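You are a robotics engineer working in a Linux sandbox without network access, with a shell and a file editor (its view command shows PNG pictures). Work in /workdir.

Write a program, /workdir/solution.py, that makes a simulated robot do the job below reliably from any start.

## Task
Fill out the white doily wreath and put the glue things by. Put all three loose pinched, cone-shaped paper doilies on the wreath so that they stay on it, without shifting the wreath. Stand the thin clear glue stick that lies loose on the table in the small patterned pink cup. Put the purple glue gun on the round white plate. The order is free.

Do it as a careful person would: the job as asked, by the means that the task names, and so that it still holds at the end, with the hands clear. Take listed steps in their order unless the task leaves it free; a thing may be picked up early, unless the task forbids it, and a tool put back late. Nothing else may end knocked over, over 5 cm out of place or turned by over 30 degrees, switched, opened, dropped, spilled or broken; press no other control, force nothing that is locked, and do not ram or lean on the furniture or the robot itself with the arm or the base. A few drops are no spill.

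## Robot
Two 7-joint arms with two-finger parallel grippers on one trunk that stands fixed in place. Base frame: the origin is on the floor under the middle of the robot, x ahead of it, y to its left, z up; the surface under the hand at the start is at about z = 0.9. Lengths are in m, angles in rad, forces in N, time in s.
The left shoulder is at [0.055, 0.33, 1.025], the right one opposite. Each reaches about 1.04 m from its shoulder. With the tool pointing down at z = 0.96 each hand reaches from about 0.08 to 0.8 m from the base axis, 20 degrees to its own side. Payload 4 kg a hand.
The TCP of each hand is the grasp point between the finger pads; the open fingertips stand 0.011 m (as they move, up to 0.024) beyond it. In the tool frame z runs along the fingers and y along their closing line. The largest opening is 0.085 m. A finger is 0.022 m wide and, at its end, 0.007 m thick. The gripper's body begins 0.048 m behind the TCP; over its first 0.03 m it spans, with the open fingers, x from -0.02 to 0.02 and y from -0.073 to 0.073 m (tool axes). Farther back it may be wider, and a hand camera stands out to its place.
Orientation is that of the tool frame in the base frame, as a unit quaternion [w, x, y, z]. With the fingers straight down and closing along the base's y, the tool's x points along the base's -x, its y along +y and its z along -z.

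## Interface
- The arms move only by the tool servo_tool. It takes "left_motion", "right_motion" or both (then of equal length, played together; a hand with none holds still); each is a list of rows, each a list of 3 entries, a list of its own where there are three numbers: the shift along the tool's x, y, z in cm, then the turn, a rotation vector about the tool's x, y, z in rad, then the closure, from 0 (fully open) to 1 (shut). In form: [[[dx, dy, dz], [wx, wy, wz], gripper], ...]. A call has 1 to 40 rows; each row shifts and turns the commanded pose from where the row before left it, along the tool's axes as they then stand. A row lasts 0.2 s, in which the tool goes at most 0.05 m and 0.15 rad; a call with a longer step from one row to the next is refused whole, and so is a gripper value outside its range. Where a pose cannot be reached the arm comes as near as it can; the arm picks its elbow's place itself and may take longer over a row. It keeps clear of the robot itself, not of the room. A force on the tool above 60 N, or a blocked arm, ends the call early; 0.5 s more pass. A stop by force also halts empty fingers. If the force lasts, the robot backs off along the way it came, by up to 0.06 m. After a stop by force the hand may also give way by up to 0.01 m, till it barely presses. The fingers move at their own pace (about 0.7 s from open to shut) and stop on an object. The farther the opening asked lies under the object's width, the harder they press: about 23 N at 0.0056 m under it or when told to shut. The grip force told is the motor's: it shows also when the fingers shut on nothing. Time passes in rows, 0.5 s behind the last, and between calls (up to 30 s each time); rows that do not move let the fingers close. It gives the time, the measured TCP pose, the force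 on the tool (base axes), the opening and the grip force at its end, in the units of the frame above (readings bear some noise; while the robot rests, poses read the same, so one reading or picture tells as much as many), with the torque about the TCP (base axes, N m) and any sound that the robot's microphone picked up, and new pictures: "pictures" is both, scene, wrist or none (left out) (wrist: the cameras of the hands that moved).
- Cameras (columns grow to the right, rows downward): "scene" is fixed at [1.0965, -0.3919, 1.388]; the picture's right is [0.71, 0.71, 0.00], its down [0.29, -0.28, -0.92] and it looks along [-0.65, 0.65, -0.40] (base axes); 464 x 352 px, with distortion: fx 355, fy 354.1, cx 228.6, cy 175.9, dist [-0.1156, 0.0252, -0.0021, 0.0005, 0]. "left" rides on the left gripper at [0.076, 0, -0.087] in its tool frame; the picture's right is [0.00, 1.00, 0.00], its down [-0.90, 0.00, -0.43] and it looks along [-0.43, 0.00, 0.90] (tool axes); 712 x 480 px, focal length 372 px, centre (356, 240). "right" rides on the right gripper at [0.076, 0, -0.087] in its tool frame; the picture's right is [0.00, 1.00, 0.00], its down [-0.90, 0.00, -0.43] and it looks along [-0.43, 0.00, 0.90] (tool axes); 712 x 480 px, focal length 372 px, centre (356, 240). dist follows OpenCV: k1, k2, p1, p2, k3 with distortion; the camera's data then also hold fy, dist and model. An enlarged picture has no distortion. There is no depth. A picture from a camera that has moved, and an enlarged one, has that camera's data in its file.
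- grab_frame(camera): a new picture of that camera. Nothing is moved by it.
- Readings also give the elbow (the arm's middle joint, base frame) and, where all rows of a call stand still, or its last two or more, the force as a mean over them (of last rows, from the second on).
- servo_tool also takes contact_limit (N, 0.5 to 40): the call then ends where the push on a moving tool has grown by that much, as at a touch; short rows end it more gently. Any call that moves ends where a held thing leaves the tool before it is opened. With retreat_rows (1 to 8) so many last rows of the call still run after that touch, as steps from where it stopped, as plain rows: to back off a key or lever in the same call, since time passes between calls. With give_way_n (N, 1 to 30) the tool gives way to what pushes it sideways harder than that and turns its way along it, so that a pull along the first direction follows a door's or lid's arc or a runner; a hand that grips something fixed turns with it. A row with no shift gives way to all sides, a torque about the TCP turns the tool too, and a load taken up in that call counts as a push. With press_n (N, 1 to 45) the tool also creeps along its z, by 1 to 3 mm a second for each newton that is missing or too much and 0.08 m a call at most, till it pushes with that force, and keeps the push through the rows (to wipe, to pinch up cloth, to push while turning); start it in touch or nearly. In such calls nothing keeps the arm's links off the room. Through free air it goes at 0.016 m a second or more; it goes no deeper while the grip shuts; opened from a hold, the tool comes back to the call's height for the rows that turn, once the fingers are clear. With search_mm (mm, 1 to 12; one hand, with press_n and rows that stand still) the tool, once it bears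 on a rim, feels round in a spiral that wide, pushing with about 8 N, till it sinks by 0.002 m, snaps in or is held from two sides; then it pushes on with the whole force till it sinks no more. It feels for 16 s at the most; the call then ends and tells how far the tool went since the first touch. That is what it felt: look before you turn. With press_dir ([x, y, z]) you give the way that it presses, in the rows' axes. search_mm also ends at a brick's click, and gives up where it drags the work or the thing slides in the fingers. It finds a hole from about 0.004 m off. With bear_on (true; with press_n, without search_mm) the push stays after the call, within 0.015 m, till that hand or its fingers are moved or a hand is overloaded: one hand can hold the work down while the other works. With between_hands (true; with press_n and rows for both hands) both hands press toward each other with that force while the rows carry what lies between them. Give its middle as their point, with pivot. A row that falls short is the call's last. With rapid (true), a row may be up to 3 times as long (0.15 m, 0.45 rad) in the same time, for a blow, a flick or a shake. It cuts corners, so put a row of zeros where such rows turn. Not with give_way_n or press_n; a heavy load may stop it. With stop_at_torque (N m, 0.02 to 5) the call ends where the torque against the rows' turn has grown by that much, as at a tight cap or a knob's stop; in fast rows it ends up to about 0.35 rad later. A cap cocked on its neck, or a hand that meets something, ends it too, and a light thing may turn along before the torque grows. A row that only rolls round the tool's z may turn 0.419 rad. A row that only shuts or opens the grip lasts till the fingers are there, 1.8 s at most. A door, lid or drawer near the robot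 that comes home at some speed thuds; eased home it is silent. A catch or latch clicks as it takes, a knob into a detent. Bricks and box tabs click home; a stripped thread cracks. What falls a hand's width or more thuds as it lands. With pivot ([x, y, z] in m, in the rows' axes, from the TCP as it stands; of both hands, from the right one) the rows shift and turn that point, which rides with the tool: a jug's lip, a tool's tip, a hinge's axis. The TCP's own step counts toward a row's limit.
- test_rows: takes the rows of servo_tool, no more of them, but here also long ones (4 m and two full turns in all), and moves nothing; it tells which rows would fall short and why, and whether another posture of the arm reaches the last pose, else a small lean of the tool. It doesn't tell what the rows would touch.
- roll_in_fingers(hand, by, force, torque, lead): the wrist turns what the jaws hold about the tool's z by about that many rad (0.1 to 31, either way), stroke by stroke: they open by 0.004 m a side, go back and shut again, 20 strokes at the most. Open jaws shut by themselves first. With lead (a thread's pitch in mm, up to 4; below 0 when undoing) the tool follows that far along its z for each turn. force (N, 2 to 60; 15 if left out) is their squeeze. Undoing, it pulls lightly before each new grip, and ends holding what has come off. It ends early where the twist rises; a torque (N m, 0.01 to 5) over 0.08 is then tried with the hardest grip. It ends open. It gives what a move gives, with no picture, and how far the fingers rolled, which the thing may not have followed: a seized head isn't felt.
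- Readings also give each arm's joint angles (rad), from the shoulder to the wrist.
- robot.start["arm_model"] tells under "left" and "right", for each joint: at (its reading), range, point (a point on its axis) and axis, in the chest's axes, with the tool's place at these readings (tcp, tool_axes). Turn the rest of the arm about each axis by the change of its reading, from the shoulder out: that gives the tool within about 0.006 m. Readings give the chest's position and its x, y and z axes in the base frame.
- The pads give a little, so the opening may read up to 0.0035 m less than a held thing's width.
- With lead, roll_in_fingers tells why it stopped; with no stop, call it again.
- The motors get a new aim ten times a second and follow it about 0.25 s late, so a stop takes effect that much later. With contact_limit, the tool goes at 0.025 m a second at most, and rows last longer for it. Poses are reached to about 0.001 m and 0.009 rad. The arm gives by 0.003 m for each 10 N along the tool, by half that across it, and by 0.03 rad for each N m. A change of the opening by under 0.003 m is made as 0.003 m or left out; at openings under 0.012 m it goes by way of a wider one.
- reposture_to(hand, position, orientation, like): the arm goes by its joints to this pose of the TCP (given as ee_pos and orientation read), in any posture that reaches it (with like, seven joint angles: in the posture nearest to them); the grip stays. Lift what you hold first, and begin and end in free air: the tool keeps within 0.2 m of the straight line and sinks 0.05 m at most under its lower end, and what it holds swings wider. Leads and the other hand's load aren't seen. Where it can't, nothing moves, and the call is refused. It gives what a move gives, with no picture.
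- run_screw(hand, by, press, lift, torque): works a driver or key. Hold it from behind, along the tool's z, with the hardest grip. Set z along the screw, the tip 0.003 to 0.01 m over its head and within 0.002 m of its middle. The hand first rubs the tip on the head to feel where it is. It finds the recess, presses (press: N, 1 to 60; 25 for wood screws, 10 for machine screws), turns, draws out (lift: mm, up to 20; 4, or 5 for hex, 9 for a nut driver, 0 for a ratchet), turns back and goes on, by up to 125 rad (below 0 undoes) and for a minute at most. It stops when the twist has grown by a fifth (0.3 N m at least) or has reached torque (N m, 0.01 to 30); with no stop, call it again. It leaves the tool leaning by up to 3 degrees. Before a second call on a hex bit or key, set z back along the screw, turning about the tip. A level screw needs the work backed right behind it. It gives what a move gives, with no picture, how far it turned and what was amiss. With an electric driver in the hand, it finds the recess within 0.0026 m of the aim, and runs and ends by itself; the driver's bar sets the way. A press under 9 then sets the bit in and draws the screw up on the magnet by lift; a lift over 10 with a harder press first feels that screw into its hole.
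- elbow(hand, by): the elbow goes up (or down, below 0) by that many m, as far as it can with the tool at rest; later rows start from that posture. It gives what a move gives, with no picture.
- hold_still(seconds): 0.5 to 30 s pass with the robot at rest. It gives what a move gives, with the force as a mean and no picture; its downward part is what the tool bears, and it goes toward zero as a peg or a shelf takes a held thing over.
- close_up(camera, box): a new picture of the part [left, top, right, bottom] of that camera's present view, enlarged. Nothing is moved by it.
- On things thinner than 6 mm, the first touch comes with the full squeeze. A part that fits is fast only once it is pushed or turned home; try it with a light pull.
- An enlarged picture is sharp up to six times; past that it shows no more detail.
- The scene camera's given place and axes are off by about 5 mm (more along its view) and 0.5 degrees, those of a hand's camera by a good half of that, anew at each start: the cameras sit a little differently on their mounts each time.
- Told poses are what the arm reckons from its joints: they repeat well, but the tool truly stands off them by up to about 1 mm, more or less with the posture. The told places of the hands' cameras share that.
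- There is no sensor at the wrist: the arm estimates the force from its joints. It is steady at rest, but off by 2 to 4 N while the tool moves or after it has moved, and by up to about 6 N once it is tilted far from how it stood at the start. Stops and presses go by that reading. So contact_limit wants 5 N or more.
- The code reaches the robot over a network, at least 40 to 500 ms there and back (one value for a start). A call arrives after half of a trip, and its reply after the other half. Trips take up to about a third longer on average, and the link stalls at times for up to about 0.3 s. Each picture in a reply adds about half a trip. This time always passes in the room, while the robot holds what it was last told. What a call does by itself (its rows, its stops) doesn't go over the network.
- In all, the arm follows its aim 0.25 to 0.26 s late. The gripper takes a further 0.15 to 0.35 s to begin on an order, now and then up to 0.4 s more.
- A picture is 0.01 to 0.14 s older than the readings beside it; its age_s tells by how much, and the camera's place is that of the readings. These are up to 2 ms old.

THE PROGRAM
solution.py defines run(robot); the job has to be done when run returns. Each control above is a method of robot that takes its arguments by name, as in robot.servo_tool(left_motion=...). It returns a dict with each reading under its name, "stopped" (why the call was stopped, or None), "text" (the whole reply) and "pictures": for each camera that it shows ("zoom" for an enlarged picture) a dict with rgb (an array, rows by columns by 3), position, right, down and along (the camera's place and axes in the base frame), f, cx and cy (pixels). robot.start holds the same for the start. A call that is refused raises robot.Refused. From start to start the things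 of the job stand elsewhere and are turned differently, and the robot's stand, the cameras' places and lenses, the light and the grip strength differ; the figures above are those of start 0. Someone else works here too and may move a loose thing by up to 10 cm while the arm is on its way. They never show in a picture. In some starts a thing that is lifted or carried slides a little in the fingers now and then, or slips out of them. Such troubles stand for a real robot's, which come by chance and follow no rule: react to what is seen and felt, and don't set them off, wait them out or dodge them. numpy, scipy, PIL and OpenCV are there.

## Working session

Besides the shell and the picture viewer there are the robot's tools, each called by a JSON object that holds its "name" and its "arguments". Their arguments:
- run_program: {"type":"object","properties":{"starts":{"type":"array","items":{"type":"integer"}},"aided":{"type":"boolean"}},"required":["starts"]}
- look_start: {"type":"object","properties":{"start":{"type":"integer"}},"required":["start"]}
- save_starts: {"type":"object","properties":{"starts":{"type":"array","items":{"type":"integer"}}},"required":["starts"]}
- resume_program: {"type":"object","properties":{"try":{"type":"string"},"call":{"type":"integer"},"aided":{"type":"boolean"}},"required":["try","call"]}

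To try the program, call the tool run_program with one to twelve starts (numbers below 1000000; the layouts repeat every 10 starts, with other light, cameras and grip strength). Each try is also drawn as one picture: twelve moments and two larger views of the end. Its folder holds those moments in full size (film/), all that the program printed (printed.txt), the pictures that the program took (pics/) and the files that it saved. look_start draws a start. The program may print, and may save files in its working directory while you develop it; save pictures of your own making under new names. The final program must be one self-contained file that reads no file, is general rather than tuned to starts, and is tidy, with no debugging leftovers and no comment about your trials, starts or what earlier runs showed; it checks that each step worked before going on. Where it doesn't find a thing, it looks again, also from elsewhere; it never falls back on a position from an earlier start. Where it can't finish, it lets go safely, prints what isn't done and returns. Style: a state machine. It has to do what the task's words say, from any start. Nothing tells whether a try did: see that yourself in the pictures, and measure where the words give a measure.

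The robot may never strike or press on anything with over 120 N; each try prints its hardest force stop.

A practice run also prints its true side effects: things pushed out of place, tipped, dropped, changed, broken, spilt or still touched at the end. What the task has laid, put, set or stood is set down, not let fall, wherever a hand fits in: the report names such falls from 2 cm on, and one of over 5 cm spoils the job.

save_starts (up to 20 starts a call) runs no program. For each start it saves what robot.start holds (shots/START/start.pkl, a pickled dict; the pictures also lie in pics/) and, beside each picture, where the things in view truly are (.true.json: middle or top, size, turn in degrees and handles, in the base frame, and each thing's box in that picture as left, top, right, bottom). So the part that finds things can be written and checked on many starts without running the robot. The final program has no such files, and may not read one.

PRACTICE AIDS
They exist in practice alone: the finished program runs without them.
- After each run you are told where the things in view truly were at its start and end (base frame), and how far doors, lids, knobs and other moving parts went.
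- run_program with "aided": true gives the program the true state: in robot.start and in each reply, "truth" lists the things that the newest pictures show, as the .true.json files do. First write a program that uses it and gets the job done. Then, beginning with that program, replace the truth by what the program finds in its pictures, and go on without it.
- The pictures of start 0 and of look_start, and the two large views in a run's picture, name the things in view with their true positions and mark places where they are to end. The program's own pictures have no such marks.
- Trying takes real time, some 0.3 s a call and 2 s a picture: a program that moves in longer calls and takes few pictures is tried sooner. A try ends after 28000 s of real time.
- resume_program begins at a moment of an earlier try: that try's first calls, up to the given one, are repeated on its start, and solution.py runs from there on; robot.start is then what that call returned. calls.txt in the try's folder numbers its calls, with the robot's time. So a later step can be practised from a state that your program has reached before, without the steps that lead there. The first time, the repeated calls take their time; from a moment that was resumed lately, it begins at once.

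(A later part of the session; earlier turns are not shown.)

```bash
cd /workdir && ls && ls runs | tail -30 && wc -l src/*.py && cat runs/021_start76/printed.txt && cat runs/021_start78/printed.txt
```

```text
dev
pics
runs
shots
solution.py
src
start0
tmp
019_start48
019_start49
019_start50
019_start51
019_start52
019_start53
019_start54
019_start55
020_start56
020_start57
020_start58
020_start59
020_start60
020_start61
020_start62
020_start63
020_start64
020_start65
021_start66
021_start67
021_start68
021_start69
021_start70
021_start71
021_start72
021_start73
021_start74
021_start75
021_start76
021_start78
  364 src/a_core.py
  240 src/b_vision.py
  241 src/c_find.py
  345 src/d_plan.py
  382 src/e_job.py
 1572 total
lay_doily: stopped in row 34 (left hand): the arm was blocked; the commanded pose is now the measured one
lay_doily: the hand fell short of its pose
pick_doily: the fingers shut to 0.0000 m
look_at_doilies: the doily is nowhere to be seen
look_at_doilies: the doily is nowhere to be seen
look_at_doilies: the doily is nowhere to be seen
Not done: not all doilies are seen on the wreath.
lay_doily: stopped in row 34 (left hand): the arm was blocked; the commanded pose is now the measured one
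All done.
```

```bash
cd /workdir && cat src/a_core.py
```

```text
"""Doilies onto the wreath, the loose glue stick into the cup, the glue gun onto the plate.

The left hand does the work and scans the table by stereo with its own camera; the right hand
stands aside and lends its camera when the stick goes into the cup.  Metres, radians, base frame.
"""
from collections import Counter
from functools import lru_cache
from itertools import combinations, product
from types import SimpleNamespace

import cv2
import numpy as np
from scipy import ndimage
from scipy.spatial import cKDTree

UP = np.array([0.0, 0.0, 1.0])

# The hand, in its tool frame.
MAX_OPENING = 0.085
FINGERTIP = 0.024
HALF_PAD = 0.011
PAD_OUTLINE = np.array([[-0.007, 0.0, 0.0], [0.011, 0.0, 0.0]])  # from the fingertip: innermost and topmost in view
WRIST = 0.31
CAMERA = np.array([0.076, 0.0, -0.087])
CAMERA_AXIS = np.array([-0.43, 0.0, 0.903])
SIGHT = np.array([-0.27, 0.0, 0.963])  # through the middle of what the fingers leave in view

# The things of the job; heights count from the table.
TABLE = 0.9
RING_RADIUS, RING_HEIGHT, WREATH_RADIUS = 0.117, 0.09, 0.215
RING_SHAPE = RING_RADIUS - 0.012, RING_RADIUS + 0.012, RING_HEIGHT
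PLATE_RADIUS, PLATE_HEIGHT, PLATE_FLOOR = 0.099, 0.02, 0.006
CUP_RADIUS, CUP_HEIGHT, CUP_FLOOR = 0.023, 0.07, 0.004
GUN_RADIUS, GUN_HEIGHT = 0.07, 0.11
STICK_LENGTH, STICK_RADIUS = 0.102, 0.0035
DOILIES, DOILY_LENGTH = 3, 0.12

# How they are handled.
SLANT = np.radians(45)  # lean of the fingers against the stick
PAD_CORNER = np.array([-HALF_PAD, 0.0, FINGERTIP])
STICK_BUTT = 0.015  # length of stick behind the pad's corner
STICK_OPENING = 0.03
OVER_CUP = (CUP_HEIGHT + 0.024) * UP
WELL_OVER_CUP = OVER_CUP + 0.065 * UP
BITE = 0.033  # depth of paper between the pads
STANDOFF = 0.055
HOLE_RADIUS, LAYING_RADIUS, SPACING = 0.08, 0.152, 0.115
WORK_AREA = np.array([[0.125, -0.22], [0.95, 0.65]])  # clear of the robot's stand and of the parked hand
DEBUG = False


class Setback(Exception):
    """A step did not work out; the state machine looks again and retries."""


class Missing(Setback):
    """A search of the whole table did not turn a thing up."""


# ---------------------------------------------------------------- geometry

def unit(v):
    return np.asarray(v, float) / np.linalg.norm(v)


def heading(angle):
    return np.array([np.cos(angle), np.sin(angle), 0.0])


def bearing(v):
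    return float(np.arctan2(v[1], v[0]))


def at_height(p, z):
    return np.array([p[0], p[1], z])


def apart(a, b):
    """Horizontal distance."""
    return np.linalg.norm(np.asarray(a)[..., :2] - np.asarray(b)[..., :2], axis=-1)


def in_work_area(points):
    return ((points[..., :2] > WORK_AREA[0]) & (points[..., :2] < WORK_AREA[1])).all(-1)


def circle(radius, count=36):
    return radius * np.array([heading(2 * np.pi * k / count) for k in range(count)])


def rotation(vector):
    return cv2.Rodrigues(np.asarray(vector, float))[0]


def rotation_vector(R):
    return cv2.Rodrigues(R)[0].ravel()


def from_quaternion(q):
    w, x, y, z = unit(q)
    return np.array([[1 - 2 * (y * y + z * z), 2 * (x * y - z * w), 2 * (x * z + y * w)],
                     [2 * (x * y + z * w), 1 - 2 * (x * x + z * z), 2 * (y * z - x * w)],
                     [2 * (x * z - y * w), 2 * (y * z + x * w), 1 - 2 * (x * x + y * y)]])


def to_quaternion(R):
    v = rotation_vector(R)
    angle = np.linalg.norm(v)
    return [float(np.cos(angle / 2))] + (v * np.sinc(angle / (2 * np.pi)) / 2).tolist()


def tool_frame(closing, fingers):
    z = unit(fingers)
    y = unit(closing - z * (closing @ z))
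    return np.column_stack([np.cross(y, z), y, z])


def leaning_frame(camera_side, lean):
    """Fingers down, camera toward the bearing camera_side, fingers leant that way by lean."""
    h = heading(camera_side)
    return tool_frame(np.cross(-UP, h), np.sin(lean) * h - np.cos(lean) * UP)


def between(poses, step, turn):
    """The poses, with more put in so that no step is longer or turns farther than that."""
    way = [poses[0]]
    for (p0, R0), (p1, R1) in zip(poses, poses[1:]):
        spin = rotation_vector(R0.T @ R1)
        n = max(1, int(np.ceil(max(np.linalg.norm(p1 - p0) / step, np.linalg.norm(spin) / turn) - 0.01)))
        way += [(p0 + (p1 - p0) * k / n, R0 @ rotation(spin * k / n)) for k in range(1, n + 1)]
    return way


def upper_hull(values):
    hull = np.array(values)
    for a, b in combinations(range(len(hull)), 2):
        hull[a:b + 1] = np.maximum(hull[a:b + 1], np.linspace(values[a], values[b], b - a + 1))
    return hull


def thin_out(points, cell, least=1):
    """The mean point of each cubic cell that holds at least so many points."""
    if len(points) == 0:
        return points
    keys = np.floor(points / cell).astype(np.int64) @ [1 << 40, 1 << 20, 1]
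    _, index, count = np.unique(keys, return_inverse=True, return_counts=True)
    sums = np.column_stack([np.bincount(index, points[:, k]) for k in range(3)])
    return (sums / count[:, None])[count >= least]


def crowded(points, radius, least):
    """The points that have at least so many within the radius."""
    return points[cKDTree(points).query_ball_point(points, radius, return_length=True) >= least]


def away_from(others, points, distance):
    """The points that, seen from above, lie farther than that from all the others."""
    return points[cKDTree(others[:, :2]).query(points[:, :2])[0] > distance]


def fingertip_reach(opening):
    """How far the fingertips stand beyond the TCP; they swing forward as they shut."""
    return FINGERTIP - 0.0571 + np.sqrt(0.0571 ** 2 - (opening / 2 - 0.005) ** 2)


def hand_boxes(opening):
    """Boxes (low corner, high corner) that enclose the hand: fingers first, then the rest."""
    half, tip = opening / 2, fingertip_reach(opening)
    span = 0.058 + 0.18 * opening
    side = [([-HALF_PAD, half, tip - 0.02], [HALF_PAD, half + 0.008, tip]),
            ([-HALF_PAD, half, tip - 0.04], [HALF_PAD, half + 0.015, tip - 0.02]),
            ([-0.018, max(half - 0.012, 0.0), -0.048], [0.018, half + 0.034, tip - 0.04])]
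    mirror = [([lo[0], -hi[1], lo[2]], [hi[0], -lo[1], hi[2]]) for lo, hi in side]
    rest = [([-0.02, -span, -0.08], [0.02, span, -0.048]),
            ([-0.04, -span, -0.12], [0.04, span, -0.08]),
            ([-0.046, -0.046, -WRIST], [0.046, 0.046, -0.12]),
            ([0.04, -0.03, -0.125], [0.098, 0.03, -0.075])]
    return np.array(side + mirror + rest)


@lru_cache
def hand_points(opening):
    """Points that fill the hand, about 12 mm apart."""
    grids = []
    for lo, hi in hand_boxes(opening):
        axes = [np.linspace(a, b, int(np.ceil((b - a) / 0.012)) + 1) for a, b in zip(lo, hi)]
        grids.append(np.stack(np.meshgrid(*axes), -1).reshape(-1, 3))
    return np.vstack(grids)


# ---------------------------------------------------------------- arms

class Kinematics:
    """Joint model of one arm, solved for its elbow-up posture."""

    def __init__(self, start, hand):
        model = start["arm_model"][hand]
        origin, axes = np.array(start["chest position"]), np.array(start["chest axes"])
        self.zero, self.range = np.array(model["at"]), np.array(model["range"])
        self.points = np.array(model["point"]) @ axes + origin
        self.axes = np.array([unit(a) for a in model["axis"]]) @ axes
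        self.tcp = np.array(model["tcp"]) @ axes + origin
        self.frame = (np.array(model["tool_axes"]) @ axes).T
        self.shoulder = self.points[1]

    def forward(self, q):
        R, t, axes, points = np.eye(3), np.zeros(3), [], []
        for axis, point, angle in zip(self.axes, self.points, q - self.zero):
            axes.append(R @ axis)
            points.append(R @ point + t)
            R = R @ rotation(axis * angle)
            t = points[-1] - R @ point
        return R @ self.tcp + t, R @ self.frame, np.array(axes), np.array(points)

    def solve(self, p, R):
        """Joint angles for a pose, and their least distance from a joint's end (<0: no reach)."""
        wrist = p - WRIST * R[:, 2] - self.shoulder
        q = np.array([bearing(wrist) * self.axes[0, 2], 0.3, 0, 1.3, 0, 1.5, 0])
        _, R0, axes, _ = self.forward(q)
        roll = R0.T @ R[:, 0]
        q[6] = bearing(roll) * np.sign(axes[6] @ R0[:, 2])
        if not 0.235 < np.linalg.norm(wrist) < 0.725:
            return q, -1.0
        for _ in range(30):
            p1, R1, axes, points = self.forward(q)
            error = np.r_[p - p1, rotation_vector(R @ R1.T)]
            if np.abs(error).max() < 5e-4:
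                return q, float(min((q - self.range[:, 0]).min(), (self.range[:, 1] - q).min()))
            J = np.vstack([np.cross(axes, p1 - points).T, axes.T])
            J[:, 2] = 0
            step = J.T @ np.linalg.solve(J @ J.T + 3e-4 * np.eye(6), error)
            q = np.clip(q + step * min(1, 0.5 / np.abs(step).max()), *self.range.T)
        return q, -1.0

    def ease(self, *poses):
        """How far a way through these poses stays from the joints' ends and the trunk, as an angle."""
        least, rolls = 0.5, []
        for p, R in poses:
            for point in (p - WRIST * R[:, 2], p + R @ CAMERA):
                if apart(point, [-0.05, 0.0]) < 0.16:
                    return -1.0
            q, margin = self.solve(p, R)
            rolls.append(q[6])
            least = min(least, margin, abs(q[5]) - 0.15, np.pi - np.ptp(rolls))
            if least < 0:
                break
        return least


class Arm:
    """One arm, moved by poses of its TCP.  Both arms share the newest reply in `link`."""

    def __init__(self, link, hand):
        self.link, self.hand = link, hand
        self.model = Kinematics(link.robot.start, hand)
        self.closure, self.mount = 0.0, np.zeros(3)

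    def read(self, name):
        return self.link.reply[f"{self.hand}_{name}"]

    @property
    def position(self):
        return np.array(self.read("ee_pos"))

    @property
    def frame(self):
        return from_quaternion(self.read("orientation"))

    @property
    def pose(self):
        return self.position, self.frame

    @property
    def joints(self):
        return np.array(self.read("joint angles"))

    @property
    def width(self):
        return self.read("grip_width")

    @property
    def stopped(self):
        return self.link.reply.get("stopped")

    @property
    def blocked(self):
        return "blocked" in (self.stopped or "")

    @property
    def twisted(self):
        """Whether the upper arm has wound away from the elbow-up posture, as it does over many moves."""
        return abs(self.joints[2]) > 0.7

    def play(self, rows, picture=False, **options):
        for first in range(0, len(rows), 40):
            if picture and first + 40 >= len(rows):
                options["pictures"] = "wrist"
            self.link.reply = self.link.robot.servo_tool(
                **{f"{self.hand}_motion": rows[first:first + 40]}, **options)
            if self.stopped:
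                break

    def move(self, *poses, step=0.04, turn=0.13, picture=False, **options):
        """Go through the poses along straight lines; tell whether the last one was reached."""
        way = between([self.pose, *poses], step, turn)
        rows = [[(100 * R0.T @ (p1 - p0)).tolist(), rotation_vector(R0.T @ R1).tolist(), self.closure]
                for (p0, R0), (p1, R1) in zip(way, way[1:])]
        if picture:
            rows.append([[0, 0, 0], [0, 0, 0], self.closure])
        self.play(rows, picture, **options)
        return self.is_at(*poses[-1])

    def is_at(self, p, R):
        return (np.linalg.norm(self.position - p) < 0.006
                and np.linalg.norm(rotation_vector(self.frame.T @ R)) < 0.04)

    def swing(self, end):
        """Poses on the straight line to end, turned the way round that the joints allow."""
        start, qa, (qb, margin) = self.position, self.joints, self.model.solve(*end)
        n = int(np.abs(qb - qa).max() / 0.5) + 1 if margin >= 0 else 1
        return [(start + (end[0] - start) * k / n, self.model.forward(qa + (qb - qa) * k / n)[1])
                for k in range(1, n)] + [end]

    def reposture(self, p, R):
        """Go to a pose in free air by the joints, into the elbow-up posture."""
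        try:
            self.link.reply = self.link.robot.reposture_to(
                hand=self.hand, position=p.tolist(), orientation=to_quaternion(R),
                like=self.model.solve(p, R)[0].tolist())
        except self.link.robot.Refused:
            return False
        return self.is_at(p, R)

    def set_opening(self, opening):
        """The opening that the fingers take during the next move."""
        self.closure = float(np.clip(1 - opening / MAX_OPENING, 0, 1))

    def grip(self, opening, picture=False):
        self.set_opening(opening)
        self.play([[[0, 0, 0], [0, 0, 0], self.closure]], picture)

    def picture(self):
        """What the hand's camera sees now."""
        pictures = self.link.reply.get("pictures") or {}
        if self.hand not in pictures:
            pictures = self.link.robot.grab_frame(camera=self.hand)["pictures"]
        return Picture(pictures[self.hand], self.position, self.frame, self.width, self.mount)

    def viewpoint(self, target, distance):
        """The easiest pose from which the camera looks down on target."""
        best = None
        for shorter in (0.0, 0.04, 0.08, 0.12):
            for lean in np.radians([15, 25, 5, 35, 45, -5, 55]):
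                for veer in (0.0, 0.6, -0.6):
                    R = leaning_frame(bearing(target - self.model.shoulder) + veer, lean)
                    p = target - R @ (SIGHT * max(distance - shorter, 0.28) + CAMERA)
                    ease = self.model.ease(*[(p + aside, R) for aside in circle(0.04, 4)])
                    if ease > 0.22:
                        return p, R
                    if best is None or ease > best[0]:
                        best = ease, p, R
        if best[0] < 0:
            raise Setback("no view of that place is in reach")
        return best[1:]
```

```bash
cd /workdir && cat src/e_job.py
```

```text
# ---------------------------------------------------------------- the job

class Job:
    """The state machine.  Each state is a method that returns the next one.

    Every chore runs look -> pick -> put -> look, and only a look can declare it done.
    """
    CHORES = {"stick": "the glue stick is not seen in the cup",
              "doilies": "not all doilies are seen on the wreath",
              "gun": "the glue gun is not seen on the plate"}
    ROUNDS = {"stick": 10, "doilies": 14, "gun": 7, "inspection": 3}
    STATIONS = [(0.27, 0.17), (0.65, 0.17), (0.33, -0.05), (0.62, -0.05), (0.3, 0.4), (0.8, 0.1)]
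    VIEWS = {"wreath": (0.58, 3), "plate": (0.4, 3), "cup": (0.32, 3), "stick": (0.3, 3),
             "gun": (0.3, 3), "doily": (0.29, 6)}  # distance, number of pictures

    def __init__(self, robot):
        link = SimpleNamespace(robot=robot, reply=robot.start)
        self.arm, self.helper = Arm(link, "left"), Arm(link, "right")
        self.world = World()
        self.done, self.rounds = set(), Counter()
        self.chore = self.plan = self.held = self.last_scan = None
        self.passed_over = self.mismatches = 0

    def run(self):
        state = self.survey
        while state:
            if DEBUG: self.log(state.__name__)
            try:
                state = state()
            except Exception as trouble:
                print(f"{state.__name__}: {trouble}")
                if DEBUG: isinstance(trouble, Setback) or print(traceback.format_exc())
                self.rounds[self.chore] += 3 * isinstance(trouble, Missing)
                state = {self.recover: self.finish, self.finish: None}.get(state, self.recover)

    def log(self, text):
        print(f"[{self.arm.link.reply['t']:.0f}] {text}", np.round(self.arm.position, 3), self.arm.width)

    # -- moving

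    def park_helper(self):
        helper = self.helper
        pose = np.array([0.36, -0.42, TABLE + 0.32]), leaning_frame(np.radians(30), np.radians(25))
        if not (helper.is_at(*pose) or helper.reposture(*pose)):
            helper.move((at_height(helper.position, TABLE + 0.36), helper.frame))
            helper.move(*helper.swing(pose))

    def unwind(self):
        """Bring the empty hand high over the table and the arm back into its elbow-up posture."""
        arm, home = self.arm, self.arm.viewpoint(at_height(self.STATIONS[0], TABLE), 0.48)
        if arm.position[2] < TABLE + 0.2:
            arm.move((at_height(arm.position, TABLE + 0.2), arm.frame))
        arm.move((home[0], arm.frame))
        arm.reposture(*home)

    def move(self, *poses, may_touch=False, **options):
        arrived = self.arm.move(*poses, **options)
        self.check_grip()
        if self.arm.blocked or not (arrived or may_touch):
            raise Setback(self.arm.stopped or "the hand fell short of its pose")

    def touch_down(self, p, R, beyond=0.0):
        """Sink gently to p or beyond, till the hand or its load meets something; an early stop may be noise."""
        for limit in (5, 7):
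            self.move((p - beyond * UP, R), may_touch=True, step=0.003, contact_limit=limit)
            if self.arm.position[2] < p[2] + 0.004:
                break

    def travel(self, p, R, clearance=0.02, step=0.04, turn=0.13, **options):
        """Go over the things on the way, no higher than the hand and its load need."""
        held = self.held
        body = np.vstack([hand_points(0.03), held.body]) if held else hand_points(MAX_OPENING)
        relief = self.world.relief(without=held.points if held else None, margin=0.018)
        way = between([self.arm.pose, *self.arm.swing((p, R))], 0.8 * step, turn)
        heights = upper_hull([q[2] + max(relief.sunk(q + body @ frame.T) + clearance, 0) for q, frame in way])
        self.move(*[(at_height(q, z), frame) for (q, frame), z in zip(way, heights)], (p, R),
                  step=step, turn=turn, **options)

    def check_grip(self):
        if self.held and self.arm.width < 0.4 * self.held.width:
            self.held = None
            raise Setback("it slipped out of the fingers")

    def take(self, points, least, most):
        """Shut the fingers on the thing at these points, whose width lies between least and most."""
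        self.arm.grip(0)
        if not least <= self.arm.width <= most:
            raise Setback(f"the fingers shut to {self.arm.width:.4f} m")
        (p, R), self.mismatches = self.arm.pose, 0
        self.held = SimpleNamespace(width=self.arm.width, points=points, body=(points - p) @ R, home=(p, R))

    def let_go(self, opening, back=0.07):
        """Open the fingers and draw them straight back."""
        self.held = None
        self.arm.grip(opening)
        self.move((self.arm.position - back * self.arm.frame[:, 2], self.arm.frame), step=0.015)

    # -- looking

    def photograph(self, target, distance, count=3):
        """Pictures from a small circle over target."""
        if self.arm.twisted:
            self.unwind()
        p, R = self.arm.viewpoint(at_height(target, TABLE), distance)
        p[2] += max(self.world.relief(margin=0.05).sunk(p + hand_points(MAX_OPENING) @ R.T) + 0.02, 0)
        self.arm.set_opening(MAX_OPENING)
        pictures = []
        for aside in circle(0.04 if count > 3 else 0.023, count):
            if pictures:
                self.move((p + aside, R), picture=True)
            else:
                self.travel(p + aside, R, picture=True)
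            pictures.append(self.arm.picture())
        return pictures

    def scan(self, *view):
        """What such pictures show, by name."""
        self.last_scan = Scan(self.photograph(*view))
        return self.world.absorb(self.last_scan)

    def look_at(self, name, choice=0, search=True):
        """A close look at a thing.  Where it is not at its last place, search the table, or give None."""
        stations, sightings = list(self.STATIONS) * search, self.world.sightings
        for _ in range(14):
            if sightings[name]:
                places = sorted((thing.centre for thing in sightings[name]),
                                key=lambda place: apart(place, self.arm.model.shoulder))
                aim = places[choice % len(places)]
                self.world.forget(name, aim)
                for thing in self.scan(aim, *self.VIEWS[name])[name]:
                    if apart(thing.centre, aim) < 0.025:
                        return thing
            elif stations:
                stations.sort(key=lambda station: apart(station, self.arm.position))
                self.scan(stations.pop(0), 0.48)
        if search:
            raise Missing(f"the {name} is nowhere to be seen")
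        return None

    def confirm(self, mask, points, tolerance):
        """Make sure that a thing has not been moved since it was looked at."""
        picture = self.arm.picture()
        if not picture.still_shows(mask(picture), points, tolerance + 0.002 * self.mismatches):
            self.mismatches += 1
            raise Setback("a thing is no longer where it was seen")

    # -- states: the frame

    def survey(self):
        arm, (near, far) = self.arm, self.STATIONS[:2]
        self.park_helper()
        arm.reposture(*arm.viewpoint(at_height(far, TABLE), 0.48))
        pictures = self.photograph(far, 0.48)
        arm.mount = mount_error(pictures, *arm.pose, arm.width)
        self.scan(far, 0.48)
        self.scan(near, 0.48)
        return self.choose

    def choose(self):
        for self.chore, state in (("stick", self.look_at_stick), ("doilies", self.look_at_doilies),
                                  ("gun", self.look_at_gun), ("inspection", self.inspect)):
            if self.chore not in self.done and self.rounds[self.chore] < self.ROUNDS[self.chore]:
                self.rounds[self.chore] += 1
                return state
        return self.finish

    def inspect(self):
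        """Look over the whole table once more, and take up again what has not held."""
        near, far = (self.scan(station, 0.48) for station in self.STATIONS[:2])
        gun, plate = self.world.place("gun"), self.world.place("plate")
        doubts = {"stick": near["stick"] or not near["cup"], "doilies": near["doily"] or far["doily"],
                  "gun": gun is None or plate is None or apart(gun, plate) > 0.06}
        reopened = {chore for chore in self.done if doubts[chore] and self.rounds["inspection"] < 3}
        self.done = self.done - reopened if reopened else self.done | {"inspection"}
        return self.choose

    def recover(self):
        """Put back what is held, open the fingers, and bring the hand up into free air."""
        arm = self.arm
        if self.held:
            p, R = self.held.home
            try:
                if apart(arm.position, p) > 0.01:
                    self.travel(p + 0.02 * UP, R, step=0.025)
                self.touch_down(p, R)
            except Setback:
                if self.held:
                    arm.move((at_height(arm.position, p[2]), arm.frame), step=0.003, contact_limit=5)
            self.held = None
        if arm.closure == 1:
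            arm.grip(self.plan.opening)
        if arm.position[2] < TABLE + 0.2:
            arm.move((arm.position - 0.04 * arm.frame[:, 2], arm.frame), step=0.02)
        self.park_helper()
        self.unwind()
        return self.choose

    def finish(self):
        undone = [text for chore, text in self.CHORES.items() if chore not in self.done]
        print("Not done: " + "; ".join(undone) + "." if undone else "All done.")
        if self.arm.position[2] < TABLE + 0.25:
            self.arm.grip(0.06)
            self.arm.move((at_height(self.arm.position, TABLE + 0.25), self.arm.frame), step=0.02)

    # -- states: the glue stick

    def look_at_stick(self):
        cup = self.look_at("cup").centre
        if sum(holds_stick(picture, cup) for picture in self.last_scan.pictures) >= 2:
            self.done.add("stick")
            return self.choose
        stick = self.look_at("stick")
        grasp = slanted_grasp(self.arm.model, self.world.relief(), stick.centre, stick.along)
        if grasp:
            self.plan = SimpleNamespace(grasp=grasp[1:], opening=STICK_OPENING, points=stick.points, cup=cup)
            return self.lift_stick
        grasp, opening, slide, laying = plan_turning(self.arm.model, self.world, stick)
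        self.plan = SimpleNamespace(grasp=grasp, opening=opening, slide=slide, laying=laying,
                                    points=stick.points, stick=stick)
        return self.turn_stick

    def take_stick(self):
        """Feel for the table with the fingers round the stick, and shut them just clear of it."""
        p, R = self.plan.grasp
        pale = lambda picture: picture.valid & (picture.paleness > 0.35)
        self.arm.set_opening(self.plan.opening)
        self.travel(p + 0.04 * UP, R, picture=True)
        self.confirm(pale, self.plan.points, 0.008)
        self.move((p + 0.012 * UP, R), may_touch=True, step=0.005, contact_limit=8)
        self.touch_down(p, R, beyond=0.012)
        felt = self.arm.position - p
        if felt[2] > 0.008:
            raise Setback("a finger met something above the stick")
        self.move((p + felt * (felt[2] > -0.008) + 0.001 * UP, R), picture=True)
        self.confirm(pale, self.plan.points, 0.008)
        self.take(self.plan.points, 0.004, 0.011)

    def turn_stick(self):
        """Lay the stick down anew, so that it can be taken at a slant."""
        self.take_stick()
        (p0, R0), (p1, R1) = self.plan.grasp, self.plan.laying
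        p1 = at_height(p1, self.arm.position[2] + 0.001)
        self.move((at_height(p0 + self.plan.slide, p1[2]), R0), step=0.008)
        self.travel(p1 + 0.004 * UP, R1, clearance=0.005, step=0.012, turn=0.1)
        self.move((p1, R1), step=0.002)
        self.held = None
        self.arm.grip(0.016)
        self.let_go(STICK_OPENING, back=0.04)
        self.plan.stick.centre = p1 + R1 @ R0.T @ (self.plan.stick.centre - p0)
        return self.choose

    def lift_stick(self):
        plan = self.plan
        plan.grip = PAD_CORNER + STICK_RADIUS * plan.grasp[1].T @ UP
        plan.relief = self.world.relief(without=plan.cup + circle(0.015), margin=0.003)
        p, R, plan.side = plan_standing(self.arm.model, plan.relief, plan.cup, plan.grip,
                                        np.array([np.sin(SLANT), 0, np.cos(SLANT)]), np.radians(np.arange(0, 360, 10)))
        self.take_stick()
        self.move((self.arm.position + 0.03 * UP, self.arm.frame), step=0.01)
        self.travel(p + WELL_OVER_CUP, R, clearance=0.025, step=0.025, turn=0.1)
        return self.stand_stick

    def stand_stick(self):
        """See from the side how the stick sits in the fingers, line it up with the cup, and lower it."""
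        plan, arm, helper = self.plan, self.arm, self.helper
        helper.move(*helper.swing(side_view(helper.model, plan.cup + 0.12 * UP, plan.side)), picture=True)
        background = helper.picture()
        self.move((arm.position + OVER_CUP - WELL_OVER_CUP, arm.frame), step=0.015)
        for _ in range(4):
            picture = helper.picture()
            self.check_grip()
            rim, contrast = best_rim(picture, plan.cup)
            seen = find_held_stick(picture, background, *arm.pose, plan.grip)
            if DEBUG: print('   rim', rim - plan.cup, contrast)
            if seen is None or contrast < 0.12 or apart(rim, plan.cup) > 0.015:
                raise Setback("the stick or the cup is not where it should be")
            grip, along = (plan.grip + seen[0]) / 2, seen[1]
            butt, tip = (arm.position + arm.frame @ (grip + length * along)
                         for length in (0, STICK_LENGTH - STICK_BUTT))
            if apart(tip, plan.cup) < 0.006 and apart(butt, plan.cup) < 0.018:
                break
            p, R, _ = plan_standing(arm.model, plan.relief, plan.cup, grip, along,
                                    plan.side + np.radians([0, 10, -10, 20, -20]))
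            self.move((p + OVER_CUP, R), step=0.01, turn=0.06)
        else:
            raise Setback("the stick does not line up with the cup")
        p, R = lowered_into(plan.relief, plan.cup, arm.frame, tip - arm.position), arm.frame
        self.move((at_height(p, arm.position[2]), R))
        self.touch_down(p, R)
        if arm.position[2] > p[2] + 0.02:
            raise Setback("the stick did not go into the cup")
        self.let_go(0.022)
        self.move((arm.position + 0.07 * UP, R))
        self.park_helper()
        return self.choose

    # -- states: the doilies

    def look_at_doilies(self):
        wreath = self.look_at("wreath").centre
        laid, sunk = self.world.doilies_on_wreath(self.last_scan)
        doily = self.look_at("doily", choice=self.passed_over, search=not sunk and len(laid) < DOILIES)
        if doily is None and sunk:
            self.scan(sunk.centre, 0.36, 6)
            doily = self.world.doilies_on_wreath(self.last_scan)[1] or sunk
        if doily is None:
            self.done.add("doilies")
            return self.choose
        relief = self.world.relief(without=doily.points)
        plan = plan_doily(self.arm.model, relief, doily, wreath, wreath_spots(relief, wreath, laid, doily.centre))
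        if plan is None:
            self.passed_over += 1
            raise Setback("no pinch on the doily is in reach")
        grasp, opening, laying = plan
        if DEBUG: print('   plan', doily.centre, grasp[0], grasp[1][:, 1], grasp[1][:, 2], opening, 'score %.1f' % doily.score, 'az %.0f' % np.degrees(bearing(doily.spot - wreath)), 'lift %.3f' % (laying[0][2] - grasp[0][2]), 'turn %.0f across %.3f' % (np.degrees(doily.angle), doily.across))
        self.plan = SimpleNamespace(grasp=grasp, opening=opening, laying=laying, doily=doily, wreath=wreath)
        return self.pick_doily

    def pick_doily(self):
        (p, R), doily = self.plan.grasp, self.plan.doily
        self.arm.set_opening(self.plan.opening)
        self.travel(p - STANDOFF * R[:, 2], R, picture=True)
        self.confirm(lambda picture: picture.thing, doily.points, 0.006)
        self.move((p, R), step=0.012, picture=True)
        self.confirm(lambda picture: picture.thing, doily.points, 0.006)
        self.take(doily.points, 0.0006, 0.03)
        self.move((p + 0.06 * UP, R), step=0.012)
        return self.lay_doily

    def lay_doily(self):
        p, R, above = self.plan.laying
        self.travel(above, R, clearance=0.06, step=0.022, turn=0.1, picture=True)
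        skirt = self.world.bare_wreath[apart(self.world.bare_wreath, [0, 0]) > RING_RADIUS]
        self.confirm(lambda picture: picture.thing, self.plan.wreath + skirt, 0.012)
        self.touch_down(p, R)
        self.let_go(max(0.034, self.plan.opening - 0.01))
        self.world.forget("doily", self.plan.doily.centre)
        return self.choose

    # -- states: the glue gun

    def look_at_gun(self):
        plate = self.look_at("plate").centre
        gun = self.look_at("gun")
        if np.percentile(apart(gun.outline, plate), 98) < PLATE_RADIUS - 0.008:
            self.done.add("gun")
            return self.choose
        points = np.vstack([gun.points, gun.outline * [1, 1, 0] + TABLE * UP])
        grasp, opening, setting = plan_gun(self.arm.model, self.world.relief(without=points), gun, plate)
        self.plan = SimpleNamespace(grasp=grasp, opening=opening, setting=setting, gun=gun, points=points, plate=plate)
        return self.pick_gun

    def pick_gun(self):
        (p, R), gun = self.plan.grasp, self.plan.gun
        self.arm.set_opening(self.plan.opening)
        self.travel(p + 0.065 * UP, R, picture=True)
        self.confirm(lambda picture: picture.purple, gun.points, 0.01)
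        self.touch_down(p, R)
        if self.arm.position[2] > p[2] + 0.012:
            raise Setback("a finger met something above the gun")
        self.confirm(lambda picture: picture.purple, gun.points, 0.01)
        self.take(self.plan.points, 0.012, 0.06)
        return self.set_gun_down

    def set_gun_down(self):
        p, R = self.plan.setting
        self.travel(p + 0.032 * UP, R, clearance=0.018, step=0.02, turn=0.08, picture=True)
        plate = find_plate(self.arm.picture(), self.plan.plate)
        if plate and apart(plate.centre, self.plan.plate) > 0.012:
            p = p + plate.centre - self.plan.plate
            self.world.sightings["plate"] = [plate]
            self.move((p + 0.032 * UP, R), step=0.015)
        self.touch_down(p, R, beyond=0.014)
        self.let_go(self.plan.opening)
        self.plan.gun.centre = self.world.place("plate")
        return self.choose


def run(robot):
    Job(robot).run()
```

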